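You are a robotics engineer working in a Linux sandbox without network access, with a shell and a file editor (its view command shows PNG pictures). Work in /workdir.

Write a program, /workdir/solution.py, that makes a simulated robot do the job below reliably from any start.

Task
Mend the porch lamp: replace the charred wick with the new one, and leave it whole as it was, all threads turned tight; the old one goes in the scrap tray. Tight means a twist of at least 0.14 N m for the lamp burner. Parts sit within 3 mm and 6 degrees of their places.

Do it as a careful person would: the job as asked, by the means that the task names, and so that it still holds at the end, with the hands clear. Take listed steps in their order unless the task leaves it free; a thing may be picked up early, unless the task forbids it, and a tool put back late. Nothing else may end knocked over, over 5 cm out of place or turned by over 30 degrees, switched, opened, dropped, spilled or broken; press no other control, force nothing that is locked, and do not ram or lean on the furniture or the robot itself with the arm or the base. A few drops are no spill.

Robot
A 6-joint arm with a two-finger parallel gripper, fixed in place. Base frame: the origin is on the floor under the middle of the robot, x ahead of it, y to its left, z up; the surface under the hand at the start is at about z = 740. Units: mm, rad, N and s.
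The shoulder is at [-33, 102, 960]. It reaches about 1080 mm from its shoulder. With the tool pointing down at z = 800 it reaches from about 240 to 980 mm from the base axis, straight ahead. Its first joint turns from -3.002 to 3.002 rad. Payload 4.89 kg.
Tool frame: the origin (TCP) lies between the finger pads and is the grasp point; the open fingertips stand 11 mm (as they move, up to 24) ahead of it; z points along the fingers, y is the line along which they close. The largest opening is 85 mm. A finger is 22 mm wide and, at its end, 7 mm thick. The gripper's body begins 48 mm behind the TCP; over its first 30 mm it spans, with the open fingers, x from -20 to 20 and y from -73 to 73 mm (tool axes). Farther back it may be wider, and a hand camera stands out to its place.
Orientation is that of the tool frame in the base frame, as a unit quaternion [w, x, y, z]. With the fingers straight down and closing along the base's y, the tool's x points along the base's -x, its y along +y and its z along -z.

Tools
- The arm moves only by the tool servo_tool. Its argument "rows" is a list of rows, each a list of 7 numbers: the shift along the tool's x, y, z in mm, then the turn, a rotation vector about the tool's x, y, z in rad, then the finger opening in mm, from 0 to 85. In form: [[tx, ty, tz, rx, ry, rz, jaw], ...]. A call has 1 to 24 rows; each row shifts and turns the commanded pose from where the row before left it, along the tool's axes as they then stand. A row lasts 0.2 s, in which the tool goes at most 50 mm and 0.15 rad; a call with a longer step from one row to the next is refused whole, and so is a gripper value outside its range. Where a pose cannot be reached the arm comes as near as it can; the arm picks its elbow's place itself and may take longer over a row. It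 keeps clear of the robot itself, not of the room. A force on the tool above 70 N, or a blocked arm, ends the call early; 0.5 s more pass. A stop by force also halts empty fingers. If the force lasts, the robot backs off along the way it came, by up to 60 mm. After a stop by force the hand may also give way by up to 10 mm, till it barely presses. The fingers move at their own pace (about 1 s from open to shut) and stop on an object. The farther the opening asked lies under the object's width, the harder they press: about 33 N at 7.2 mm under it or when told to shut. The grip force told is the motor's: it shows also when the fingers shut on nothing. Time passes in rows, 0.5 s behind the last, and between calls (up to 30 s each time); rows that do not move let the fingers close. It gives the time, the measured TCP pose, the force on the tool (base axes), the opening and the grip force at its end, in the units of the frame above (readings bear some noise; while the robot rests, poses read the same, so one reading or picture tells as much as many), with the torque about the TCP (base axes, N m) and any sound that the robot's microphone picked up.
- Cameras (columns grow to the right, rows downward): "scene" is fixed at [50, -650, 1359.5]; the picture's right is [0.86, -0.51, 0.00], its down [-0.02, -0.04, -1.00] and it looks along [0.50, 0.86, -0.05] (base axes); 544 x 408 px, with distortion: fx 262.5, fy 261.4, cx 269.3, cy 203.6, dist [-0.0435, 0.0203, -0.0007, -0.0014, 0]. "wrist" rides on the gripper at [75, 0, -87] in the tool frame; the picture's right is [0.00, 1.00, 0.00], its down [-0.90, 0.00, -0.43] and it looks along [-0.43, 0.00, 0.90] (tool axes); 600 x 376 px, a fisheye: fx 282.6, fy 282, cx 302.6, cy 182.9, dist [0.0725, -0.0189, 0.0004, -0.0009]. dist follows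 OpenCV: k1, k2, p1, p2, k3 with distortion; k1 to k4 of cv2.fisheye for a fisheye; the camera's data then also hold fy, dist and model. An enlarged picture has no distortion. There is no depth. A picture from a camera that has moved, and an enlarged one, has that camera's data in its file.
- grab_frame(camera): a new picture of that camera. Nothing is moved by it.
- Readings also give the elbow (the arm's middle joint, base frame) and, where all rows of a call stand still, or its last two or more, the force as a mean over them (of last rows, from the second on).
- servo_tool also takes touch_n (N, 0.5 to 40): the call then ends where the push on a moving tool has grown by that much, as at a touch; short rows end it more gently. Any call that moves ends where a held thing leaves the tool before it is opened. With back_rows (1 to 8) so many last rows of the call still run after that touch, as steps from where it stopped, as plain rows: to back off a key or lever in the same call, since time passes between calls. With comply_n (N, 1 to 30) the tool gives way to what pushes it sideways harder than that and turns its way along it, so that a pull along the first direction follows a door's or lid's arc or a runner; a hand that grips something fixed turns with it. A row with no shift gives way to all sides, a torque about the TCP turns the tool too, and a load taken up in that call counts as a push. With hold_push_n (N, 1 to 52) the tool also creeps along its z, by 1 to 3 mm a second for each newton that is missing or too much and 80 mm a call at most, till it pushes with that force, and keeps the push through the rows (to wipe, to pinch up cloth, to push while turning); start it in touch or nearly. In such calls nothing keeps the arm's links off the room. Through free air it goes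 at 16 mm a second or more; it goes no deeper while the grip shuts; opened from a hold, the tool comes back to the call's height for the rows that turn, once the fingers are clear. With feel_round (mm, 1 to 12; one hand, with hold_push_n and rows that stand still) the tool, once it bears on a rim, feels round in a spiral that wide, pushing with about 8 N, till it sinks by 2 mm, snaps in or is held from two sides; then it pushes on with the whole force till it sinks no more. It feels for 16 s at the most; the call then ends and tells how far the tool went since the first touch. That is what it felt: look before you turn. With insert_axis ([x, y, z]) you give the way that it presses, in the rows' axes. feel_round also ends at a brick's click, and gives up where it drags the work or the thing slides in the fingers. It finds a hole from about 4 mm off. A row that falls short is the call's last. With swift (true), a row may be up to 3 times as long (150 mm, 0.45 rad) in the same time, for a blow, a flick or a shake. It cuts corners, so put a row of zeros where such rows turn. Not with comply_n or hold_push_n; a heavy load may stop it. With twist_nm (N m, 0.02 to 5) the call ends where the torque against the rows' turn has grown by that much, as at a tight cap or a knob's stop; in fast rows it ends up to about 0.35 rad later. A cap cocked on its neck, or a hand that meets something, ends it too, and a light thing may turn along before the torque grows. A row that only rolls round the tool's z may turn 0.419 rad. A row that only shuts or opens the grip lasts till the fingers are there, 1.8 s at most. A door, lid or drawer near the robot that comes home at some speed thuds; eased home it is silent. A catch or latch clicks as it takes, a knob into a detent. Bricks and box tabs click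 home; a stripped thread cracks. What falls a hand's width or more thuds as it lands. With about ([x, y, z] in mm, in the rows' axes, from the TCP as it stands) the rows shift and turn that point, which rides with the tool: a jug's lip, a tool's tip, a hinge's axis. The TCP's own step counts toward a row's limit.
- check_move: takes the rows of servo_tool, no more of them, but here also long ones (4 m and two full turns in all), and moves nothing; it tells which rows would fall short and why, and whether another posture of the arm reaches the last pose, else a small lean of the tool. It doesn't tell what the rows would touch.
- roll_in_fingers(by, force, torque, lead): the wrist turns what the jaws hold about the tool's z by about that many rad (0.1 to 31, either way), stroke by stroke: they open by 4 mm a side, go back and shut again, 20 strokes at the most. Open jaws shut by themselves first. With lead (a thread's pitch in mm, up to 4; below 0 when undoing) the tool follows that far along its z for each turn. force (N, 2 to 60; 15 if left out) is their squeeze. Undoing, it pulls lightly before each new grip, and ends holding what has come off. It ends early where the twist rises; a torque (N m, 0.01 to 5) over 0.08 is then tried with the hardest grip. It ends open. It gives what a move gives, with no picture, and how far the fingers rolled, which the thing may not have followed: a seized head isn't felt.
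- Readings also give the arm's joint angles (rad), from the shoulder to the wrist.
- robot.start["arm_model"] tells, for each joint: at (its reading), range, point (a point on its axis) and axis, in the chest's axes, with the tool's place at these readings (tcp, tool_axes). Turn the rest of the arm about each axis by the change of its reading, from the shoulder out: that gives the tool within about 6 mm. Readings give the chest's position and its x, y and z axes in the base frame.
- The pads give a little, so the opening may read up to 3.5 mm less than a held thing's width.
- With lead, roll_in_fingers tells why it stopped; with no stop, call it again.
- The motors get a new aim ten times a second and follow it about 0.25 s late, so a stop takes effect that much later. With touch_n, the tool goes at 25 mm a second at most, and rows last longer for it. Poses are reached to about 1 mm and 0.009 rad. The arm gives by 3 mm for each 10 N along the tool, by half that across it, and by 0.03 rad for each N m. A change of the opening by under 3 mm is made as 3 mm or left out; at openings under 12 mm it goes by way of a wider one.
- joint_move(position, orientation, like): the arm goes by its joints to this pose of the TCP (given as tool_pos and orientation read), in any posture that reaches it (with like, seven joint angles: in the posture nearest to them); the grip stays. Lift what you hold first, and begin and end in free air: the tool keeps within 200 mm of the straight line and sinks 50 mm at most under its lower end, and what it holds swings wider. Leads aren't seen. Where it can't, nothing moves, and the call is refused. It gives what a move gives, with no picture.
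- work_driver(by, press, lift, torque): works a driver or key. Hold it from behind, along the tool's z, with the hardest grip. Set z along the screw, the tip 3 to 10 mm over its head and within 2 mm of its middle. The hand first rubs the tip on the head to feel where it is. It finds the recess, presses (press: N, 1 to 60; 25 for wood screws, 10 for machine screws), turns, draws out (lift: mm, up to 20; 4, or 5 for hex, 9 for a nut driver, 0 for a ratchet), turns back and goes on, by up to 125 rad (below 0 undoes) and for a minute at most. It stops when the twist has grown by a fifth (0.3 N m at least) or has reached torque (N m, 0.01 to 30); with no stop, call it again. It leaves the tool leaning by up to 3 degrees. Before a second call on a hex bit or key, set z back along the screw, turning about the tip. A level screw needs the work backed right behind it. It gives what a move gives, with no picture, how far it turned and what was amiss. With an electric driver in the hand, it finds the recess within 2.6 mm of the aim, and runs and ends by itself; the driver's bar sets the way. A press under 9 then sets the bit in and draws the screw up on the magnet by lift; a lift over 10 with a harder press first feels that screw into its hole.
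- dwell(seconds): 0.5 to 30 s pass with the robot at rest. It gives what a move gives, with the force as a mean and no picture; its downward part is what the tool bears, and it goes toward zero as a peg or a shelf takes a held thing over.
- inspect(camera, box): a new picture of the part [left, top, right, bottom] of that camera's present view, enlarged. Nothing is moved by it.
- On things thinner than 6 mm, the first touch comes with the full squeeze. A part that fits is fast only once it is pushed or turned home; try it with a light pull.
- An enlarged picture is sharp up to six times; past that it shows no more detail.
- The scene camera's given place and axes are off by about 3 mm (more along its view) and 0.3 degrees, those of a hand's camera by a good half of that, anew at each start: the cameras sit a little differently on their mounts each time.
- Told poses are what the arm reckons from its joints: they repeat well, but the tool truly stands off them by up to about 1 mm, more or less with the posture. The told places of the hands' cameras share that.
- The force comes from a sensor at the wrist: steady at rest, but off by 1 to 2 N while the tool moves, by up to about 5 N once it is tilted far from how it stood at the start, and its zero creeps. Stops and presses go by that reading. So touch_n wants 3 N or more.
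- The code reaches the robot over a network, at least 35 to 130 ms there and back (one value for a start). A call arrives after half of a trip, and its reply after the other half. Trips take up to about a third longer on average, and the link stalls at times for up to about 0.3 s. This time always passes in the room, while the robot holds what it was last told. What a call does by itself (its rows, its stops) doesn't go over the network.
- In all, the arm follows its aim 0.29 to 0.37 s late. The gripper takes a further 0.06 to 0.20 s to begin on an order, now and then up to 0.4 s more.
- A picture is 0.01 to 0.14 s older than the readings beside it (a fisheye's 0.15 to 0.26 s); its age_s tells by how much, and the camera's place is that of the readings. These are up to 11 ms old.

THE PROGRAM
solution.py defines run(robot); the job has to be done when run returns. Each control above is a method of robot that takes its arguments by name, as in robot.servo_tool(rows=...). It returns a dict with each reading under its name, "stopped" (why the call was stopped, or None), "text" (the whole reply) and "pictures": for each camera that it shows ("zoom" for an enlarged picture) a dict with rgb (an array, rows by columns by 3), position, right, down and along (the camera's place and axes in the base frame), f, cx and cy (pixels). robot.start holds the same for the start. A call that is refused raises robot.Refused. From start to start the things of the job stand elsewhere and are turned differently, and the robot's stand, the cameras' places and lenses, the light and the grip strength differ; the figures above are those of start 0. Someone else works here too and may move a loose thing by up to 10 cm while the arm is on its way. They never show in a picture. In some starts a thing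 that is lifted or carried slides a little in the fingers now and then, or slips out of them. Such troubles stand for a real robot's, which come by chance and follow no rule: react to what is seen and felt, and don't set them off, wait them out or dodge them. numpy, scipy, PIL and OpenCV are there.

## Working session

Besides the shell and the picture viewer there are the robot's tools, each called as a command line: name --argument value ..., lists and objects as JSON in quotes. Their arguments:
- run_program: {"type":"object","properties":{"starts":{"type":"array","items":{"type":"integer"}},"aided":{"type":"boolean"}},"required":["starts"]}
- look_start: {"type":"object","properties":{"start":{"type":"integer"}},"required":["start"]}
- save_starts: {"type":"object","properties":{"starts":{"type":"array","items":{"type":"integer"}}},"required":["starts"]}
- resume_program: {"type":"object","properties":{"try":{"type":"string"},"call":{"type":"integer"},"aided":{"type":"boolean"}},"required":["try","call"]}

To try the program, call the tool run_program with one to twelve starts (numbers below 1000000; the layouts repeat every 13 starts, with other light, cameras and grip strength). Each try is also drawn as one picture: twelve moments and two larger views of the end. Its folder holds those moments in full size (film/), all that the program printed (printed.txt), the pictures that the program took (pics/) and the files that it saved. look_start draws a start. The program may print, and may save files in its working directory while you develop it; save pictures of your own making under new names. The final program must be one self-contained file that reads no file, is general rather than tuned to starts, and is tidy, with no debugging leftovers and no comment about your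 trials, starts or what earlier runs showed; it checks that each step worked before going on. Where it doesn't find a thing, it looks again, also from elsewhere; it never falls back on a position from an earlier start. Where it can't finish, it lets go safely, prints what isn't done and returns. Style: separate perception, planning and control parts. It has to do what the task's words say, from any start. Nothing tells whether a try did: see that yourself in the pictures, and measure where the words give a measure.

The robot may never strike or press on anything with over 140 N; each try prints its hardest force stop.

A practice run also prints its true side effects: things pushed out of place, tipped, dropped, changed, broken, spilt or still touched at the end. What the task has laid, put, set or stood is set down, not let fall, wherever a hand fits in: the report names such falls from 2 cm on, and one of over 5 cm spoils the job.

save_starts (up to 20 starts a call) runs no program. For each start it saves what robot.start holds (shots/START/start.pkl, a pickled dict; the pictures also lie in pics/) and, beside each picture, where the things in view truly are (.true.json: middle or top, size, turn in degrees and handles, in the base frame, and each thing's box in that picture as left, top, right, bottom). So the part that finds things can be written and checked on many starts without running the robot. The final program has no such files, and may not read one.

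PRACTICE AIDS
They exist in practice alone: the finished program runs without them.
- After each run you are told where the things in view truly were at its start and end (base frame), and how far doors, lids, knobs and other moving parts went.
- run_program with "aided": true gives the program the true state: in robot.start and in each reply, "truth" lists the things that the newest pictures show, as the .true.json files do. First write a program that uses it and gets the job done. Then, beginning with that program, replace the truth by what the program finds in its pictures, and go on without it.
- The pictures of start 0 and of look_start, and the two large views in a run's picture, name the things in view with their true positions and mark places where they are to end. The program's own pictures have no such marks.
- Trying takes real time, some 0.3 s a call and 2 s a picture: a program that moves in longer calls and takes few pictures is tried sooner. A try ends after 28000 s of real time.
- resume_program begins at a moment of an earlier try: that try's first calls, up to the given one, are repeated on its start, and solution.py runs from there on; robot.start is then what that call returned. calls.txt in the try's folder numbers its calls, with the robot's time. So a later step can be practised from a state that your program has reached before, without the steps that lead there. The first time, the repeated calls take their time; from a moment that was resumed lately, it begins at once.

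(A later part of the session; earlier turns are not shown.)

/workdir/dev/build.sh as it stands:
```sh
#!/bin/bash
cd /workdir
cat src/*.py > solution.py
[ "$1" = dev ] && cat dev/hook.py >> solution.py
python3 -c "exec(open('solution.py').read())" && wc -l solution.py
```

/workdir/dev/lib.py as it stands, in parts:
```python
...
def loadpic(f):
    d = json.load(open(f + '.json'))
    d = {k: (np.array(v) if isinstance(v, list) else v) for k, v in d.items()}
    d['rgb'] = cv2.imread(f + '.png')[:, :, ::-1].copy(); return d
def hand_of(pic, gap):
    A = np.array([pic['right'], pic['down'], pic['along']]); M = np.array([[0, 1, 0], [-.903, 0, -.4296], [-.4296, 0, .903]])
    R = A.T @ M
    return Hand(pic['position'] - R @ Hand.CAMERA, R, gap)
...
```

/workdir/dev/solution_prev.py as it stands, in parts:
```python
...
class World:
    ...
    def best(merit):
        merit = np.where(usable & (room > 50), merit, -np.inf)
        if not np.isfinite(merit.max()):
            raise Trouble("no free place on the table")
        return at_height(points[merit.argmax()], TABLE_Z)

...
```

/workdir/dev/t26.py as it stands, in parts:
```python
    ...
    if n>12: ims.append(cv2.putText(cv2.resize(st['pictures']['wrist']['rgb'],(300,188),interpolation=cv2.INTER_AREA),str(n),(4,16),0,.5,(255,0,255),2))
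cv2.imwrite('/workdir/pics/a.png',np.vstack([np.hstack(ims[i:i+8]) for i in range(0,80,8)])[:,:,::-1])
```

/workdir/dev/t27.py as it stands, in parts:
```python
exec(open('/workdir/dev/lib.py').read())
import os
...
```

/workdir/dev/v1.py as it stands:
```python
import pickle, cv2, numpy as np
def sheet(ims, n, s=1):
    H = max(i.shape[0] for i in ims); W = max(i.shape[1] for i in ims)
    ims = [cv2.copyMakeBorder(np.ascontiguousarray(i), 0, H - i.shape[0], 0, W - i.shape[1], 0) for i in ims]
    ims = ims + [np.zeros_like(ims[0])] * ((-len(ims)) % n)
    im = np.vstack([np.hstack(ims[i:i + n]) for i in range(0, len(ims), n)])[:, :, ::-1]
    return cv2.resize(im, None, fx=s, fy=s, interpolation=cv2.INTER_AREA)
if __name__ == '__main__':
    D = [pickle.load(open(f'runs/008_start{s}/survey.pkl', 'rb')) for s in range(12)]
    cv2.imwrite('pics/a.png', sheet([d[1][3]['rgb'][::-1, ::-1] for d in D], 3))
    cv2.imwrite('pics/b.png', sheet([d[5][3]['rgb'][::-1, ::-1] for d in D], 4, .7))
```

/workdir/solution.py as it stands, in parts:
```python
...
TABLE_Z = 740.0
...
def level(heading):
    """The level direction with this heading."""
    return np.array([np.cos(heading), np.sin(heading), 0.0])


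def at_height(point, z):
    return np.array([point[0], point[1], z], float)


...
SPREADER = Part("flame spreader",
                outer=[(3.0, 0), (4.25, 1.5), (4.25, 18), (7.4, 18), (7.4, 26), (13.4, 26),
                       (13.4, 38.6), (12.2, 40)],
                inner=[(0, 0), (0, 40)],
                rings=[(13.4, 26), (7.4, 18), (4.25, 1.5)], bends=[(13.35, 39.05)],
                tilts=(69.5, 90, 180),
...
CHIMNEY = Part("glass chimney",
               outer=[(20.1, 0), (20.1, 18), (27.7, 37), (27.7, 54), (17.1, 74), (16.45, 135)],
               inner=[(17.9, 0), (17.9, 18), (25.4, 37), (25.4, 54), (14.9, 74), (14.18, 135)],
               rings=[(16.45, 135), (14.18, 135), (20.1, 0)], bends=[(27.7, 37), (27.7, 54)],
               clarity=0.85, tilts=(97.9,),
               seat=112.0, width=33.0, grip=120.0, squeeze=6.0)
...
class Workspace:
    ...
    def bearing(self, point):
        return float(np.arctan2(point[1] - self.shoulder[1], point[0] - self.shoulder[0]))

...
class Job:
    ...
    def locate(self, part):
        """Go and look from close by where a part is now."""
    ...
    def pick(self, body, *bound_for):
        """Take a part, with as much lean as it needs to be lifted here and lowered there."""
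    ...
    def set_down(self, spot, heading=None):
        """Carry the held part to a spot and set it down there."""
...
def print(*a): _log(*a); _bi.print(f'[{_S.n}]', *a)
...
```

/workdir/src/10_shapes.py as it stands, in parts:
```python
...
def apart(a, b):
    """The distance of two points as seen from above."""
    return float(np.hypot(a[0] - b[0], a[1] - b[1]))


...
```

run_program --starts '[310,285,357,356,347,309,329,378,345,312,315,327]' --aided true

```text
start 310: the program ran to its end; ended at 678 s after 377 calls; force stops 0; side effects: none; picture: runs/041_start310/film.png
truly, at the start (base frame, mm): lamp font middle [460.0, 626.0, 798.0], turned -49.0 degrees; new wick middle [346.0, 661.0, 770.0], turned -174.0 degrees; glass chimney middle [460.0, 626.0, 920.0], turned -49.0 degrees; enamel shade middle [460.0, 626.0, 916.0], turned -49.0 degrees; lamp burner middle [460.0, 626.0, 841.0], turned -49.0 degrees; scrap tray inside top [741.0, 345.0, 744.0], turned -77.0 degrees
truly, at the end (base frame, mm): lamp font middle [460.0, 626.0, 798.0], turned -49.0 degrees; flame spreader middle [460.0, 625.0, 858.0], turned -43.0 degrees; glass chimney middle [460.0, 625.0, 920.0], turned -49.0 degrees; enamel shade middle [460.0, 625.0, 916.0], turned -48.0 degrees; lamp burner middle [460.0, 626.0, 841.0], turned -70.0 degrees; charred wick middle [743.0, 345.0, 765.0], turned -79.0 degrees; scrap tray inside top [741.0, 345.0, 744.0], turned -77.0 degrees
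[377] The lamp is mended.

start 285: the program ran to its end; ended at 727 s after 424 calls; force stops 0; side effects: none; picture: runs/041_start285/film.png
truly, at the start (base frame, mm): lamp font middle [595.0, 608.0, 798.0], turned -70.0 degrees; new wick middle [265.0, 759.0, 751.0], turned -40.0 degrees; glass chimney middle [595.0, 608.0, 920.0], turned -70.0 degrees; enamel shade middle [595.0, 608.0, 916.0], turned -70.0 degrees; lamp burner middle [595.0, 608.0, 841.0], turned -70.0 degrees; charred wick middle [595.0, 608.0, 839.0], turned -70.0 degrees; scrap tray inside top [730.0, 409.0, 744.0], turned -34.0 degrees
truly, at the end (base frame, mm): lamp font middle [595.0, 608.0, 798.0], turned -70.0 degrees; flame spreader middle [594.0, 607.0, 858.0], turned -68.0 degrees; glass chimney middle [596.0, 608.0, 920.0], turned -70.0 degrees; enamel shade middle [596.0, 608.0, 916.0], turned -77.0 degrees; lamp burner middle [595.0, 608.0, 841.0], turned -89.0 degrees; charred wick middle [733.0, 411.0, 765.0], turned -87.0 degrees; scrap tray inside top [730.0, 409.0, 744.0], turned -34.0 degrees
[208] GRASP new wick sidewise clear 125 from lamp 362
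[208] GRASP new wick sidewise clear 125 from lamp 362
[228] GRASP new wick sidewise clear 75 from lamp 411
[424] The lamp is mended.

start 357: the program ran to its end; ended at 666 s after 394 calls; force stops 0; side effects: none; picture: runs/041_start357/film.png
truly, at the start (base frame, mm): lamp font middle [564.0, 606.0, 798.0], turned -59.0 degrees; new wick middle [341.0, 808.0, 770.0], turned -150.0 degrees; glass chimney middle [564.0, 606.0, 920.0], turned -59.0 degrees; enamel shade middle [564.0, 606.0, 916.0], turned -59.0 degrees; lamp burner middle [564.0, 606.0, 841.0], turned -59.0 degrees; charred wick middle [564.0, 606.0, 839.0], turned -59.0 degrees; scrap tray inside top [790.0, 467.0, 744.0], turned -53.0 degrees
truly, at the end (base frame, mm): lamp font middle [564.0, 606.0, 798.0], turned -60.0 degrees; flame spreader middle [564.0, 606.0, 858.0], turned -59.0 degrees; glass chimney middle [565.0, 606.0, 920.0], turned -60.0 degrees; enamel shade middle [565.0, 606.0, 916.0], turned -60.0 degrees; lamp burner middle [564.0, 606.0, 841.0], turned -78.0 degrees; charred wick middle [792.0, 470.0, 765.0], turned -76.0 degrees; scrap tray inside top [790.0, 467.0, 744.0], turned -53.0 degrees
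truly, parts that move: cake box left front ear turns from 90 (shut) to 0 (open) degrees: -0 at the start, -0 to -0 on the way, -0 at the end
[394] The lamp is mended.

start 356: the program ran to its end; ended at 684 s after 387 calls; force stops 0; side effects: none; picture: runs/041_start356/film.png
truly, at the start (base frame, mm): lamp font middle [543.0, 533.0, 798.0], turned -105.0 degrees; new wick middle [462.0, 736.0, 770.0], turned 33.0 degrees; flame spreader middle [543.0, 533.0, 858.0], turned -105.0 degrees; glass chimney middle [543.0, 533.0, 920.0], turned -105.0 degrees; enamel shade middle [543.0, 533.0, 916.0], turned -105.0 degrees; lamp burner middle [543.0, 533.0, 841.0], turned -105.0 degrees; charred wick middle [543.0, 533.0, 839.0], turned -105.0 degrees; scrap tray inside top [797.0, 316.0, 744.0], turned -33.0 degrees
truly, at the end (base frame, mm): lamp font middle [543.0, 533.0, 798.0], turned -106.0 degrees; flame spreader middle [542.0, 533.0, 858.0], turned -105.0 degrees; glass chimney middle [544.0, 533.0, 920.0], turned -106.0 degrees; enamel shade middle [544.0, 533.0, 916.0], turned -106.0 degrees; lamp burner middle [543.0, 533.0, 841.0], turned -126.0 degrees; charred wick middle [800.0, 318.0, 765.0], turned -130.0 degrees; scrap tray inside top [797.0, 316.0, 744.0], turned -33.0 degrees
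truly, parts that move: cake box left lid wing turns from 90 (shut) to 0 (open) degrees: 0 at the start, 0 to 0 on the way, 0 at the end
[324] SLIDE? flame spreader tool [-2.27 -0.06 51.48] moved [-1.58 -0.14  0.07] swing 0.048 sup 0.88
[387] The lamp is mended.

start 347: the program ran to its end; ended at 617 s after 369 calls; force stops 0; side effects: none; picture: runs/041_start347/film.png
truly, at the start (base frame, mm): lamp font middle [586.0, 656.0, 798.0], turned -34.0 degrees; new wick middle [498.0, 766.0, 770.0], turned 14.0 degrees; glass chimney middle [586.0, 656.0, 920.0], turned -34.0 degrees; enamel shade middle [586.0, 656.0, 916.0], turned -34.0 degrees; lamp burner middle [586.0, 656.0, 841.0], turned -34.0 degrees; scrap tray inside top [871.0, 432.0, 744.0], turned -57.0 degrees
truly, at the end (base frame, mm): lamp font middle [585.0, 656.0, 798.0], turned -34.0 degrees; flame spreader middle [585.0, 656.0, 858.0], turned -34.0 degrees; glass chimney middle [586.0, 654.0, 920.0], turned -35.0 degrees; enamel shade middle [586.0, 654.0, 916.0], turned -34.0 degrees; lamp burner middle [585.0, 656.0, 841.0], turned -53.0 degrees; charred wick middle [874.0, 433.0, 765.0], turned -58.0 degrees; scrap tray inside top [871.0, 432.0, 744.0], turned -57.0 degrees
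truly, parts that move: cake box left side turns from 90 (shut) to 0 (open) degrees: 0 at the start, 0 to 0 on the way, 0 at the end
[369] The lamp is mended.

start 309: the program ran to its end; ended at 668 s after 380 calls; force stops 0; side effects: none; picture: runs/041_start309/film.png
truly, at the start (base frame, mm): lamp font middle [615.0, 607.0, 798.0], turned -25.0 degrees; new wick middle [417.0, 811.0, 770.0], turned 22.0 degrees; glass chimney middle [615.0, 607.0, 920.0], turned -25.0 degrees; enamel shade middle [615.0, 607.0, 916.0], turned -25.0 degrees; lamp burner middle [615.0, 607.0, 841.0], turned -25.0 degrees; scrap tray inside top [822.0, 383.0, 744.0], turned -46.0 degrees
truly, at the end (base frame, mm): lamp font middle [615.0, 607.0, 798.0], turned -26.0 degrees; flame spreader middle [615.0, 607.0, 858.0], turned -24.0 degrees; glass chimney middle [616.0, 608.0, 920.0], turned -25.0 degrees; enamel shade middle [616.0, 608.0, 916.0], turned -25.0 degrees; lamp burner middle [615.0, 607.0, 841.0], turned -45.0 degrees; charred wick middle [825.0, 383.0, 765.0], turned -46.0 degrees; scrap tray inside top [822.0, 383.0, 744.0], turned -46.0 degrees
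[380] The lamp is mended.

start 329: the program ran to its end; ended at 724 s after 410 calls; force stops 0; side effects: none; picture: runs/041_start329/film.png
truly, at the start (base frame, mm): lamp font middle [648.0, 569.0, 798.0], turned -60.0 degrees; new wick middle [418.0, 814.0, 751.0], turned 147.0 degrees; glass chimney middle [648.0, 569.0, 920.0], turned -60.0 degrees; enamel shade middle [648.0, 569.0, 916.0], turned -60.0 degrees; lamp burner middle [648.0, 569.0, 841.0], turned -60.0 degrees; scrap tray inside top [800.0, 381.0, 744.0], turned -47.0 degrees
truly, at the end (base frame, mm): lamp font middle [648.0, 568.0, 798.0], turned -60.0 degrees; flame spreader middle [648.0, 567.0, 858.0], turned -59.0 degrees; glass chimney middle [650.0, 568.0, 920.0], turned -61.0 degrees; enamel shade middle [650.0, 568.0, 916.0], turned -60.0 degrees; lamp burner middle [648.0, 568.0, 841.0], turned -83.0 degrees; charred wick middle [803.0, 383.0, 765.0], turned -77.0 degrees; scrap tray inside top [800.0, 381.0, 744.0], turned -47.0 degrees
[197] GRASP new wick sidewise clear 194 from lamp 337
[197] GRASP new wick sidewise clear 194 from lamp 337
[218] GRASP new wick sidewise clear 3 from lamp 350
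[410] The lamp is mended.

start 378: the program ran to its end; ended at 661 s after 379 calls; force stops 0; side effects: none; picture: runs/041_start378/film.png
truly, at the start (base frame, mm): lamp font middle [578.0, 670.0, 798.0], turned -39.0 degrees; new wick middle [413.0, 737.0, 770.0], turned 143.0 degrees; glass chimney middle [578.0, 670.0, 920.0], turned -39.0 degrees; enamel shade middle [578.0, 670.0, 916.0], turned -39.0 degrees; lamp burner middle [578.0, 670.0, 841.0], turned -39.0 degrees; scrap tray inside top [838.0, 421.0, 744.0], turned -49.0 degrees
truly, at the end (base frame, mm): lamp font middle [578.0, 669.0, 798.0], turned -39.0 degrees; flame spreader middle [578.0, 669.0, 858.0], turned -39.0 degrees; glass chimney middle [578.0, 669.0, 920.0], turned -38.0 degrees; enamel shade middle [578.0, 669.0, 916.0], turned -39.0 degrees; lamp burner middle [578.0, 669.0, 841.0], turned -57.0 degrees; charred wick middle [841.0, 422.0, 765.0], turned -62.0 degrees; scrap tray inside top [838.0, 421.0, 744.0], turned -49.0 degrees
[221] MOVED lamp burner ([719.0, 230.0, 762.0], 220) [717.0, 148.0, 762.0]
[379] The lamp is mended.

start 345: the program ran to its end; ended at 856 s after 463 calls; force stops 0; side effects: none; picture: runs/041_start345/film.png
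truly, at the start (base frame, mm): lamp font middle [530.0, 578.0, 798.0], turned -51.0 degrees; new wick middle [373.0, 847.0, 770.0], turned -67.0 degrees; glass chimney middle [530.0, 578.0, 920.0], turned -51.0 degrees; enamel shade middle [530.0, 578.0, 916.0], turned -51.0 degrees; lamp burner middle [530.0, 578.0, 841.0], turned -51.0 degrees; scrap tray inside top [774.0, 477.0, 744.0], turned -15.0 degrees
truly, at the end (base frame, mm): lamp font middle [530.0, 578.0, 798.0], turned -51.0 degrees; flame spreader middle [530.0, 578.0, 858.0], turned -92.0 degrees; glass chimney middle [530.0, 579.0, 920.0], turned -51.0 degrees; enamel shade middle [530.0, 579.0, 916.0], turned -51.0 degrees; lamp burner middle [530.0, 578.0, 841.0], turned -76.0 degrees; charred wick middle [776.0, 478.0, 765.0], turned -67.0 degrees; scrap tray inside top [774.0, 477.0, 744.0], turned -15.0 degrees
[299] MOVED flame spreader ([787.0, 128.0, 760.0], 298) [717.0, 52.0, 763.0]
[367] GRASP flame spreader sidewise clear 144 from lamp 281
[463] The lamp is mended.

start 312: the program ran to its end; ended at 774 s after 457 calls; force stops 0; side effects: none; picture: runs/041_start312/film.png
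truly, at the start (base frame, mm): lamp font middle [437.0, 568.0, 798.0], turned 22.0 degrees; glass chimney middle [437.0, 568.0, 920.0], turned 22.0 degrees; enamel shade middle [437.0, 568.0, 916.0], turned 22.0 degrees; lamp burner middle [437.0, 568.0, 841.0], turned 22.0 degrees; charred wick middle [437.0, 568.0, 839.0], turned 22.0 degrees; scrap tray inside top [725.0, 400.0, 744.0], turned -50.0 degrees
truly, at the end (base frame, mm): lamp font middle [437.0, 567.0, 798.0], turned 21.0 degrees; flame spreader middle [437.0, 567.0, 858.0], turned 22.0 degrees; glass chimney middle [437.0, 566.0, 920.0], turned 22.0 degrees; enamel shade middle [437.0, 566.0, 916.0], turned 23.0 degrees; lamp burner middle [437.0, 567.0, 841.0], turned -103.0 degrees; charred wick middle [728.0, 400.0, 765.0], turned -2.0 degrees; scrap tray inside top [726.0, 400.0, 744.0], turned -50.0 degrees
[149] SLIDE? burner tool [-0.96  0.27 43.18] moved [-1.29  0.22  0.94] swing 0.071 sup 0.97
[151] LOST at [478.0, 507.8, 915.5] foot 871.1566817557559 dz [245. -50.   8.]
[151] HEARD heard: thud
[152] Setback: the burner slipped out of the fingers.
[192] GRASP new wick sidewise clear 134 from lamp 269
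[192] GRASP new wick sidewise clear 134 from lamp 269
[198] SLIDE? new wick tool [25.45 -0.19 15.31] moved [-0.03 -0.33  0.32] swing 0.061 sup 0.96
[205] LOST at [138.1, 592.1, 787.6] foot 789.9348570536589 dz [-3.  0. 45.]
[206] Setback: the new wick slipped out of the fingers.
[210] GRASP new wick sidewise clear 34 from lamp 298
[291] GRASP burner sidewise clear 37 from lamp 303
[457] The lamp is mended.

start 315: the program ran to its end; ended at 638 s after 383 calls; force stops 0; side effects: none; picture: runs/041_start315/film.png
truly, at the start (base frame, mm): lamp font middle [664.0, 507.0, 798.0], turned 11.0 degrees; new wick middle [386.0, 732.0, 761.0], turned 93.0 degrees; glass chimney middle [664.0, 507.0, 920.0], turned 11.0 degrees; enamel shade middle [664.0, 507.0, 916.0], turned 11.0 degrees; lamp burner middle [664.0, 507.0, 841.0], turned 11.0 degrees; scrap tray inside top [734.0, 311.0, 744.0], turned -24.0 degrees
truly, at the end (base frame, mm): lamp font middle [664.0, 507.0, 798.0], turned 11.0 degrees; flame spreader middle [664.0, 506.0, 858.0], turned 11.0 degrees; glass chimney middle [664.0, 506.0, 920.0], turned 10.0 degrees; enamel shade middle [664.0, 506.0, 916.0], turned 11.0 degrees; lamp burner middle [664.0, 507.0, 841.0], turned -15.0 degrees; charred wick middle [737.0, 313.0, 765.0], turned -5.0 degrees; scrap tray inside top [734.0, 311.0, 744.0], turned -24.0 degrees
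truly, parts that move: cake box left side turns from 90 (shut) to 0 (open) degrees: 0 at the start, 0 to 0 on the way, 0 at the end
[383] The lamp is mended.

start 327: the program ran to its end; ended at 663 s after 376 calls; force stops 0; side effects: none; picture: runs/041_start327/film.png
truly, at the start (base frame, mm): lamp font middle [627.0, 632.0, 798.0], turned -31.0 degrees; new wick middle [319.0, 856.0, 761.0], turned -68.0 degrees; glass chimney middle [627.0, 632.0, 920.0], turned -31.0 degrees; enamel shade middle [627.0, 632.0, 916.0], turned -31.0 degrees; lamp burner middle [627.0, 632.0, 841.0], turned -31.0 degrees; charred wick middle [627.0, 632.0, 839.0], turned -31.0 degrees; scrap tray inside top [785.0, 519.0, 744.0], turned -21.0 degrees
truly, at the end (base frame, mm): lamp font middle [627.0, 632.0, 798.0], turned -31.0 degrees; flame spreader middle [627.0, 632.0, 858.0], turned -30.0 degrees; glass chimney middle [628.0, 631.0, 920.0], turned -31.0 degrees; enamel shade middle [628.0, 631.0, 916.0], turned -31.0 degrees; lamp burner middle [627.0, 632.0, 841.0], turned -54.0 degrees; charred wick middle [788.0, 521.0, 765.0], turned -44.0 degrees; scrap tray inside top [785.0, 519.0, 744.0], turned -21.0 degrees
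truly, parts that move: cake box left side turns from 90 (shut) to 0 (open) degrees: 0 at the start, 0 to 0 on the way, 0 at the end
[376] The lamp is mended.
```

```bash
cd /workdir && cp -r src dev/src_041 && sh dev/build.sh dev && cat >> solution.py <<'EOF'
_scrap = Job.scrap; _STAGED = []
def _scrap2(self, part):
    if not _STAGED:
        _STAGED.append(1); print('STAGE chimney beside spreader')
        s = self.world.places[SPREADER].foot
        self.pick(self.locate(CHIMNEY))
        self.set_down(at_height(s, TABLE_Z) + 47 * level(self.workspace.bearing(s) + 2.2))
    return _scrap(self, part)
Job.scrap = _scrap2
EOF
```

```text
1780 solution.py
```

run_program --starts '[293,302]' --aided true

```text
start 293: the program ran to its end; ended at 743 s after 445 calls; force stops 0; side effects: none; picture: runs/042_start293/film.png
truly, at the start (base frame, mm): lamp font middle [530.0, 578.0, 798.0], turned -51.0 degrees; new wick middle [373.0, 847.0, 770.0], turned -67.0 degrees; glass chimney middle [530.0, 578.0, 920.0], turned -51.0 degrees; enamel shade middle [530.0, 578.0, 916.0], turned -51.0 degrees; lamp burner middle [530.0, 578.0, 841.0], turned -51.0 degrees; charred wick middle [530.0, 578.0, 839.0], turned -51.0 degrees; scrap tray inside top [774.0, 477.0, 744.0], turned -15.0 degrees
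truly, at the end (base frame, mm): lamp font middle [530.0, 578.0, 798.0], turned -51.0 degrees; flame spreader middle [530.0, 577.0, 858.0], turned -49.0 degrees; glass chimney middle [530.0, 577.0, 920.0], turned -54.0 degrees; enamel shade middle [530.0, 577.0, 916.0], turned -51.0 degrees; lamp burner middle [530.0, 578.0, 841.0], turned -140.0 degrees; charred wick middle [776.0, 479.0, 765.0], turned -68.0 degrees; scrap tray inside top [774.0, 477.0, 744.0], turned -15.0 degrees
[159] LOST at [530.0, 578.2, 912.8] foot 835.5121743188108 dz [ -0.   0. -35.]
[160] Setback: the burner slipped out of the fingers.
[188] STAGE chimney beside spreader
[357] MADE ROOM for flame spreader
[445] The lamp is mended.

start 302: the program ran to its end; ended at 858 s after 477 calls; force stops 0; side effects: none; picture: runs/042_start302/film.png
truly, at the start (base frame, mm): lamp font middle [664.0, 507.0, 798.0], turned 11.0 degrees; new wick middle [386.0, 732.0, 761.0], turned 93.0 degrees; glass chimney middle [664.0, 507.0, 920.0], turned 11.0 degrees; enamel shade middle [664.0, 507.0, 916.0], turned 11.0 degrees; lamp burner middle [664.0, 507.0, 841.0], turned 11.0 degrees; scrap tray inside top [734.0, 311.0, 744.0], turned -24.0 degrees; scrap tray middle [734.0, 311.0, 752.0], turned -24.0 degrees
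truly, at the end (base frame, mm): lamp font middle [664.0, 507.0, 798.0], turned 11.0 degrees; flame spreader middle [664.0, 507.0, 858.0], turned 68.0 degrees; glass chimney middle [665.0, 506.0, 920.0], turned 11.0 degrees; enamel shade middle [665.0, 506.0, 916.0], turned 11.0 degrees; lamp burner middle [664.0, 507.0, 841.0], turned -36.0 degrees; charred wick middle [736.0, 312.0, 765.0], turned -4.0 degrees; scrap tray inside top [734.0, 311.0, 744.0], turned -24.0 degrees
truly, parts that move: cake box left front ear turns from 90 (shut) to 0 (open) degrees: -0 at the start, -0 to -0 on the way, -0 at the end; cake box left side turns from 90 (shut) to 0 (open) degrees: 0 at the start, 0 to 0 on the way, 0 at the end
[165] STAGE chimney beside spreader
[257] LOST at [319.8, 657.0, 913.6] foot 869.6348240034785 dz [   7. -616.   -5.]
[257] HEARD heard: thud
[258] Setback: the burner slipped out of the fingers.
[354] MADE ROOM for flame spreader
[358] GRASP flame spreader sidewise clear 59 from lamp 230
[358] GRASP flame spreader sidewise clear 59 from lamp 230
[377] GRASP flame spreader sidewise clear 103 from lamp 361
[477] The lamp is mended.
```

```bash
cd /workdir && sh dev/build.sh && awk 'length>100{print FILENAME": "FNR}' solution.py; grep -n "print(\|open(\|truth\|pickle\|_FLY\|DEV\|TODO" solution.py; python3 -m pyflakes solution.py 2>&1 | head; python3 - <<'EOF'
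import ast,re
s=open('/workdir/solution.py').read(); t=ast.parse(s)
names=[n.name for n in ast.walk(t) if isinstance(n,(ast.FunctionDef,ast.ClassDef))]
names+=[x.id for n in t.body if isinstance(n,ast.Assign) for x in n.targets if isinstance(x,ast.Name)]
print('unused:',[n for n in set(names) if len(re.findall(r'\b'+n+r'\b',s))<2 and not n.startswith('__')])
EOF
tail -15 solution.py; md5sum solution.py; ls runs | sed 's/.*start//' | sort -n | uniq | tr '\n' ' '
```

```text
1640 solution.py
1612:                print(f"Setback: {setback}.")
1638:        print("Not done: " + "; ".join(step[0] for step in steps) + ".")
1640:        print("The lamp is mended.")
python3.13: No module named pyflakes
unused: []


def run(robot):
    job = Job(robot)
    steps = [("find the lamp, the new wick and the scrap tray", job.survey)]
    steps += [(f"take off the {part.name}", job.take_off, part) for part in STACK[::-1]]
    steps += [("put the charred wick in the scrap tray", job.scrap, OLD_WICK)]
    steps += [(f"fit the {part.name}", job.put_on, part) for part in (NEW_WICK, *STACK)]
    while steps and job.persist(*steps[0][1:]):
        steps.pop(0)
    job.persist(job.withdraw)
    if steps:
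        print("Not done: " + "; ".join(step[0] for step in steps) + ".")
    else:
        print("The lamp is mended.")
a5123316a2dc4e62176e4a0f362bffef  solution.py
0 1 2 3 4 5 6 7 8 9 10 11 12 101 102 103 104 105 106 107 108 109 110 111 112 113 114 201 202 203 204 205 206 207 208 209 210 211 212 213 214 215 216 217 218 219 220 221 222 223 224 225 226 227 228 229 230 231 232 240 241 242 243 244 245 246 247 248 249 250 251 260 264 272 273 277 281 285 288 293 302 309 310 312 315 327 329 345 347 356 357 378 5001 5002 5003 5004 5005 5006 5007 5008 5009 5010 5011 5012 
```

run_program --starts '[6001,6002,6003,6004,6005,6006,6007,6008,6009,6010,6011,6012]'

```text
start 6001: the program ran to its end; ended at 675 s after 381 calls; force stops 0; side effects: none; picture: runs/043_start6001/film.png
truly, at the start (base frame, mm): lamp font middle [650.0, 555.0, 798.0], turned -42.0 degrees; new wick middle [529.0, 758.0, 761.0], turned -20.0 degrees; glass chimney middle [650.0, 555.0, 920.0], turned -42.0 degrees; enamel shade middle [650.0, 555.0, 916.0], turned -42.0 degrees; lamp burner middle [650.0, 555.0, 841.0], turned -42.0 degrees; scrap tray inside top [812.0, 424.0, 744.0], turned -43.0 degrees
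truly, at the end (base frame, mm): lamp font middle [650.0, 555.0, 798.0], turned -42.0 degrees; flame spreader middle [650.0, 554.0, 858.0], turned -41.0 degrees; glass chimney middle [651.0, 554.0, 920.0], turned -41.0 degrees; enamel shade middle [651.0, 554.0, 916.0], turned -42.0 degrees; lamp burner middle [650.0, 555.0, 841.0], turned -61.0 degrees; charred wick middle [816.0, 425.0, 765.0], turned -56.0 degrees; scrap tray inside top [812.0, 424.0, 744.0], turned -43.0 degrees
The lamp is mended.

start 6002: the program ran to its end; ended at 670 s after 379 calls; force stops 0; side effects: none; picture: runs/043_start6002/film.png
truly, at the start (base frame, mm): lamp font middle [586.0, 656.0, 798.0], turned -34.0 degrees; new wick middle [498.0, 766.0, 770.0], turned 14.0 degrees; glass chimney middle [586.0, 656.0, 920.0], turned -34.0 degrees; enamel shade middle [586.0, 656.0, 916.0], turned -34.0 degrees; lamp burner middle [586.0, 656.0, 841.0], turned -34.0 degrees; scrap tray inside top [871.0, 432.0, 744.0], turned -57.0 degrees
truly, at the end (base frame, mm): lamp font middle [585.0, 656.0, 798.0], turned -37.0 degrees; flame spreader middle [585.0, 656.0, 858.0], turned -32.0 degrees; glass chimney middle [585.0, 657.0, 920.0], turned -35.0 degrees; enamel shade middle [585.0, 657.0, 916.0], turned -35.0 degrees; lamp burner middle [585.0, 656.0, 841.0], turned -57.0 degrees; charred wick middle [875.0, 433.0, 765.0], turned -57.0 degrees; scrap tray inside top [871.0, 432.0, 744.0], turned -57.0 degrees
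truly, parts that move: cake box left side turns from 90 (shut) to 0 (open) degrees: 0 at the start, 0 to 0 on the way, 0 at the end
The lamp is mended.

start 6003: the program ran to its end; ended at 680 s after 377 calls; force stops 0; side effects: none; picture: runs/043_start6003/film.png
truly, at the start (base frame, mm): lamp font middle [615.0, 607.0, 798.0], turned -25.0 degrees; new wick middle [417.0, 811.0, 770.0], turned 22.0 degrees; glass chimney middle [615.0, 607.0, 920.0], turned -25.0 degrees; enamel shade middle [615.0, 607.0, 916.0], turned -25.0 degrees; lamp burner middle [615.0, 607.0, 841.0], turned -25.0 degrees; charred wick middle [615.0, 607.0, 839.0], turned -25.0 degrees; scrap tray inside top [822.0, 383.0, 744.0], turned -46.0 degrees
truly, at the end (base frame, mm): lamp font middle [615.0, 606.0, 798.0], turned -26.0 degrees; flame spreader middle [615.0, 606.0, 858.0], turned -26.0 degrees; glass chimney middle [616.0, 607.0, 920.0], turned -25.0 degrees; enamel shade middle [616.0, 607.0, 916.0], turned -25.0 degrees; lamp burner middle [615.0, 606.0, 841.0], turned -45.0 degrees; charred wick middle [826.0, 385.0, 765.0], turned -46.0 degrees; scrap tray inside top [822.0, 383.0, 744.0], turned -46.0 degrees
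The lamp is mended.

start 6004: the program ran to its end; ended at 657 s after 371 calls; force stops 0; side effects: none; picture: runs/043_start6004/film.png
truly, at the start (base frame, mm): lamp font middle [460.0, 626.0, 798.0], turned -49.0 degrees; new wick middle [346.0, 661.0, 770.0], turned -174.0 degrees; glass chimney middle [460.0, 626.0, 920.0], turned -49.0 degrees; enamel shade middle [460.0, 626.0, 916.0], turned -49.0 degrees; lamp burner middle [460.0, 626.0, 841.0], turned -49.0 degrees; scrap tray inside top [740.0, 346.0, 744.0], turned -77.0 degrees
truly, at the end (base frame, mm): lamp font middle [459.0, 626.0, 798.0], turned -49.0 degrees; flame spreader middle [459.0, 625.0, 858.0], turned -48.0 degrees; glass chimney middle [460.0, 627.0, 920.0], turned -49.0 degrees; enamel shade middle [460.0, 627.0, 916.0], turned -48.0 degrees; lamp burner middle [459.0, 626.0, 841.0], turned -70.0 degrees; charred wick middle [743.0, 347.0, 765.0], turned -79.0 degrees; scrap tray inside top [740.0, 346.0, 744.0], turned -77.0 degrees
The lamp is mended.

start 6005: the program ran to its end; ended at 759 s after 418 calls; force stops 0; side effects: none; picture: runs/043_start6005/film.png
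truly, at the start (base frame, mm): lamp font middle [595.0, 608.0, 798.0], turned -70.0 degrees; new wick middle [265.0, 759.0, 751.0], turned -40.0 degrees; glass chimney middle [595.0, 608.0, 920.0], turned -70.0 degrees; enamel shade middle [595.0, 608.0, 916.0], turned -70.0 degrees; lamp burner middle [595.0, 608.0, 841.0], turned -70.0 degrees; charred wick middle [595.0, 608.0, 839.0], turned -70.0 degrees; scrap tray inside top [730.0, 409.0, 744.0], turned -34.0 degrees
truly, at the end (base frame, mm): lamp font middle [595.0, 608.0, 798.0], turned -70.0 degrees; flame spreader middle [595.0, 607.0, 858.0], turned -69.0 degrees; glass chimney middle [595.0, 609.0, 920.0], turned -70.0 degrees; enamel shade middle [595.0, 609.0, 916.0], turned -71.0 degrees; lamp burner middle [595.0, 608.0, 841.0], turned -90.0 degrees; charred wick middle [732.0, 410.0, 765.0], turned -87.0 degrees; scrap tray inside top [730.0, 409.0, 744.0], turned -34.0 degrees
The lamp is mended.

start 6006: the program ran to its end; ended at 702 s after 418 calls; force stops 0; side effects: none; picture: runs/043_start6006/film.png
truly, at the start (base frame, mm): lamp font middle [437.0, 567.0, 798.0], turned 22.0 degrees; new wick middle [407.0, 835.0, 751.0], turned 136.0 degrees; glass chimney middle [437.0, 567.0, 920.0], turned 22.0 degrees; enamel shade middle [437.0, 567.0, 916.0], turned 22.0 degrees; lamp burner middle [437.0, 567.0, 841.0], turned 22.0 degrees; scrap tray inside top [726.0, 400.0, 744.0], turned -50.0 degrees
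truly, at the end (base frame, mm): lamp font middle [436.0, 567.0, 798.0], turned 22.0 degrees; flame spreader middle [437.0, 567.0, 858.0], turned 22.0 degrees; glass chimney middle [435.0, 569.0, 920.0], turned 21.0 degrees; enamel shade middle [435.0, 569.0, 916.0], turned 23.0 degrees; lamp burner middle [436.0, 567.0, 841.0], turned 1.0 degrees; charred wick middle [729.0, 400.0, 765.0], turned -4.0 degrees; scrap tray inside top [726.0, 400.0, 744.0], turned -50.0 degrees
Setback: the enamel shade slipped out of the fingers.
The lamp is mended.

start 6007: the program ran to its end; ended at 713 s after 423 calls; force stops 0; side effects: none; picture: runs/043_start6007/film.png
truly, at the start (base frame, mm): lamp font middle [578.0, 670.0, 798.0], turned -39.0 degrees; new wick middle [413.0, 738.0, 770.0], turned 143.0 degrees; glass chimney middle [578.0, 670.0, 920.0], turned -39.0 degrees; enamel shade middle [578.0, 670.0, 916.0], turned -39.0 degrees; lamp burner middle [578.0, 670.0, 841.0], turned -39.0 degrees; scrap tray inside top [838.0, 422.0, 744.0], turned -49.0 degrees
truly, at the end (base frame, mm): lamp font middle [578.0, 670.0, 798.0], turned -39.0 degrees; flame spreader middle [577.0, 670.0, 858.0], turned 114.0 degrees; glass chimney middle [578.0, 670.0, 920.0], turned -47.0 degrees; enamel shade middle [578.0, 670.0, 916.0], turned -38.0 degrees; lamp burner middle [578.0, 670.0, 841.0], turned -64.0 degrees; charred wick middle [840.0, 422.0, 765.0], turned -62.0 degrees; scrap tray inside top [838.0, 422.0, 744.0], turned -49.0 degrees
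Setback: the flame spreader slipped out of the fingers.
The lamp is mended.

start 6008: the program ran to its end; ended at 769 s after 451 calls; force stops 0; side effects: none; picture: runs/043_start6008/film.png
truly, at the start (base frame, mm): lamp font middle [627.0, 632.0, 798.0], turned -31.0 degrees; new wick middle [319.0, 856.0, 761.0], turned -68.0 degrees; glass chimney middle [627.0, 632.0, 920.0], turned -31.0 degrees; enamel shade middle [627.0, 632.0, 916.0], turned -31.0 degrees; lamp burner middle [627.0, 632.0, 841.0], turned -31.0 degrees; scrap tray inside top [785.0, 519.0, 744.0], turned -21.0 degrees
truly, at the end (base frame, mm): lamp font middle [627.0, 632.0, 798.0], turned -33.0 degrees; flame spreader middle [627.0, 632.0, 858.0], turned -32.0 degrees; glass chimney middle [627.0, 632.0, 920.0], turned -30.0 degrees; enamel shade middle [627.0, 632.0, 915.0], turned -35.0 degrees; lamp burner middle [627.0, 632.0, 841.0], turned 134.0 degrees; charred wick middle [788.0, 521.0, 765.0], turned -44.0 degrees; scrap tray inside top [785.0, 519.0, 744.0], turned -21.0 degrees
truly, parts that move: cake box left side turns from 90 (shut) to 0 (open) degrees: 0 at the start, 0 to 0 on the way, 0 at the end
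Setback: the burner slipped out of the fingers.
The lamp is mended.

start 6009: the program ran to its end; ended at 659 s after 400 calls; force stops 0; side effects: none; picture: runs/043_start6009/film.png
truly, at the start (base frame, mm): lamp font middle [664.0, 507.0, 798.0], turned 11.0 degrees; new wick middle [386.0, 732.0, 761.0], turned 93.0 degrees; glass chimney middle [664.0, 507.0, 920.0], turned 11.0 degrees; enamel shade middle [664.0, 507.0, 916.0], turned 11.0 degrees; lamp burner middle [664.0, 507.0, 841.0], turned 11.0 degrees; scrap tray inside top [734.0, 311.0, 744.0], turned -24.0 degrees
truly, at the end (base frame, mm): lamp font middle [665.0, 507.0, 798.0], turned 11.0 degrees; flame spreader middle [664.0, 507.0, 858.0], turned 11.0 degrees; glass chimney middle [666.0, 507.0, 920.0], turned 9.0 degrees; enamel shade middle [666.0, 507.0, 916.0], turned 12.0 degrees; lamp burner middle [665.0, 507.0, 841.0], turned -11.0 degrees; charred wick middle [738.0, 312.0, 765.0], turned -5.0 degrees; scrap tray inside top [734.0, 311.0, 744.0], turned -24.0 degrees
truly, parts that move: cake box left back ear turns from 90 (shut) to 0 (open) degrees: 0 at the start, 0 to 0 on the way, 0 at the end; cake box left side turns from 90 (shut) to 0 (open) degrees: 0 at the start, 0 to 0 on the way, 0 at the end; cake box left lid wing turns from 90 (shut) to 0 (open) degrees: 0 at the start, 0 to 0 on the way, 0 at the end; cake box left front ear turns from 90 (shut) to 0 (open) degrees: -0 at the start, -0 to -0 on the way, -0 at the end; right fifth garden window turns from 0 (shut) to 70 (open) degrees: 0 at the start, 0 to 0 on the way, 0 at the end
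Setback: the enamel shade could not be lifted.
The lamp is mended.

start 6010: the program ran to its end; ended at 737 s after 405 calls; force stops 0; side effects: none; picture: runs/043_start6010/film.png
truly, at the start (base frame, mm): lamp font middle [648.0, 569.0, 798.0], turned -60.0 degrees; new wick middle [418.0, 814.0, 751.0], turned 147.0 degrees; glass chimney middle [648.0, 569.0, 920.0], turned -60.0 degrees; enamel shade middle [648.0, 569.0, 916.0], turned -60.0 degrees; lamp burner middle [648.0, 569.0, 841.0], turned -60.0 degrees; charred wick middle [648.0, 569.0, 839.0], turned -60.0 degrees; scrap tray inside top [800.0, 381.0, 744.0], turned -47.0 degrees
truly, at the end (base frame, mm): lamp font middle [648.0, 569.0, 798.0], turned -60.0 degrees; flame spreader middle [648.0, 568.0, 858.0], turned -60.0 degrees; glass chimney middle [648.0, 569.0, 920.0], turned -63.0 degrees; enamel shade middle [648.0, 569.0, 916.0], turned -59.0 degrees; lamp burner middle [648.0, 569.0, 841.0], turned -82.0 degrees; charred wick middle [803.0, 382.0, 765.0], turned -77.0 degrees; scrap tray inside top [800.0, 381.0, 744.0], turned -47.0 degrees
The lamp is mended.

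start 6011: the program ran to its end; ended at 667 s after 376 calls; force stops 0; side effects: none; picture: runs/043_start6011/film.png
truly, at the start (base frame, mm): lamp font middle [543.0, 533.0, 798.0], turned -105.0 degrees; new wick middle [462.0, 736.0, 770.0], turned 33.0 degrees; glass chimney middle [543.0, 533.0, 920.0], turned -105.0 degrees; enamel shade middle [543.0, 533.0, 916.0], turned -105.0 degrees; lamp burner middle [543.0, 533.0, 841.0], turned -105.0 degrees; scrap tray inside top [797.0, 316.0, 744.0], turned -33.0 degrees
truly, at the end (base frame, mm): lamp font middle [543.0, 533.0, 798.0], turned -107.0 degrees; flame spreader middle [542.0, 533.0, 858.0], turned -105.0 degrees; glass chimney middle [542.0, 533.0, 920.0], turned -105.0 degrees; enamel shade middle [542.0, 533.0, 916.0], turned -114.0 degrees; lamp burner middle [543.0, 533.0, 841.0], turned -129.0 degrees; charred wick middle [799.0, 316.0, 765.0], turned -107.0 degrees; scrap tray inside top [797.0, 316.0, 744.0], turned -33.0 degrees
truly, parts that move: cake box left lid wing turns from 90 (shut) to 0 (open) degrees: 0 at the start, 0 to 0 on the way, 0 at the end
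The lamp is mended.

start 6012: the program ran to its end; ended at 666 s after 366 calls; force stops 0; side effects: none; picture: runs/043_start6012/film.png
truly, at the start (base frame, mm): lamp font middle [564.0, 606.0, 798.0], turned -59.0 degrees; new wick middle [341.0, 808.0, 770.0], turned -150.0 degrees; glass chimney middle [564.0, 606.0, 920.0], turned -59.0 degrees; enamel shade middle [564.0, 606.0, 916.0], turned -59.0 degrees; lamp burner middle [564.0, 606.0, 841.0], turned -59.0 degrees; scrap tray inside top [790.0, 467.0, 744.0], turned -53.0 degrees
truly, at the end (base frame, mm): lamp font middle [564.0, 607.0, 798.0], turned -59.0 degrees; flame spreader middle [563.0, 606.0, 858.0], turned -59.0 degrees; glass chimney middle [565.0, 607.0, 920.0], turned -58.0 degrees; enamel shade middle [565.0, 607.0, 916.0], turned -59.0 degrees; lamp burner middle [564.0, 607.0, 841.0], turned -77.0 degrees; charred wick middle [792.0, 469.0, 765.0], turned -77.0 degrees; scrap tray inside top [790.0, 467.0, 744.0], turned -53.0 degrees
The lamp is mended.
```

```bash
cd /workdir && head -3 runs/043_start6001/calls.txt | cut -c1-250; tail -2 runs/043_start6001/calls.txt | cut -c1-250; cat > dev/t29.py <<'EOF'
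exec(open('/workdir/dev/lib.py').read())
LAMP={6001:(650,555),6002:(585,656),6003:(615,606),6004:(459,626),6005:(595,608),6006:(436,567),6007:(578,670),6008:(627,632),6009:(665,507),6010:(648,569),6011:(543,533),6012:(564,607)}
ims=[]
for n,xy in LAMP.items():
    c=np.array([*xy,740.]); best=[]
    for f in sorted(glob.glob(f'/workdir/runs/043_start{n}/pics/*_zoom.png')):
        pic=loadpic(f[:-4]); h=hand_of(pic,85.)
        if apart(h.pos,c)>25 or not 885<h.pos[2]<912: continue
        best.append((int(f.split('/')[-1].split('_')[0]),h.pos[2],pic['rgb']))
    # hovers at the height of the bare wick: the first shows the old one, the last the new one
    low=[b for b in best if 893<b[1]<898]
    last=[b for b in best if b[0]>low[-1][0]]
    print(n,[(b[0],round(b[1])) for b in best])
    for b in (low[0],low[-1]):
        ims.append(cv2.putText(cv2.resize(b[2][::-1,::-1],(300,300),interpolation=cv2.INTER_AREA),f'{n} call {b[0]}',(4,18),0,.6,(255,0,255),2))
cv2.imwrite('/workdir/pics/a.png',np.vstack([np.hstack(ims[i:i+6]) for i in range(0,24,6)])[:,:,::-1])
EOF
python3 dev/t29.py
```

```text
1 1.5 s servo_tool
2 2.9 s servo_tool
3 3.0 s grab_frame
380 672.0 s inspect
381 675.0 s servo_tool
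6001 [(126, 900), (205, 897), (212, 909), (253, 908), (262, 896), (293, 909)]
6002 [(125, 900), (200, 896), (207, 909), (245, 908), (254, 896), (283, 908), (358, 893)]
6003 [(128, 900), (206, 897), (213, 910), (255, 908), (264, 896), (295, 909)]
6004 [(125, 900), (200, 896), (206, 908), (245, 907), (254, 896), (285, 909)]
6005 [(138, 901), (213, 896), (220, 909), (300, 908), (308, 897), (337, 909)]
6006 [(125, 900), (199, 896), (206, 909), (285, 907), (294, 897), (328, 908)]
6007 [(125, 900), (201, 896), (208, 907), (249, 908), (258, 897)]
6008 [(139, 900), (214, 896), (221, 908), (261, 907), (269, 897), (292, 899), (364, 909), (436, 896)]
6009 [(125, 900), (202, 897), (209, 909), (259, 908), (268, 897), (298, 909), (368, 893)]
6010 [(123, 900), (200, 897), (208, 907), (285, 908), (294, 897), (324, 909)]
6011 [(125, 900), (200, 897), (207, 909), (248, 908), (256, 896), (277, 912), (286, 909)]
6012 [(119, 899), (197, 896), (203, 909), (245, 908), (253, 896), (285, 909)]
```

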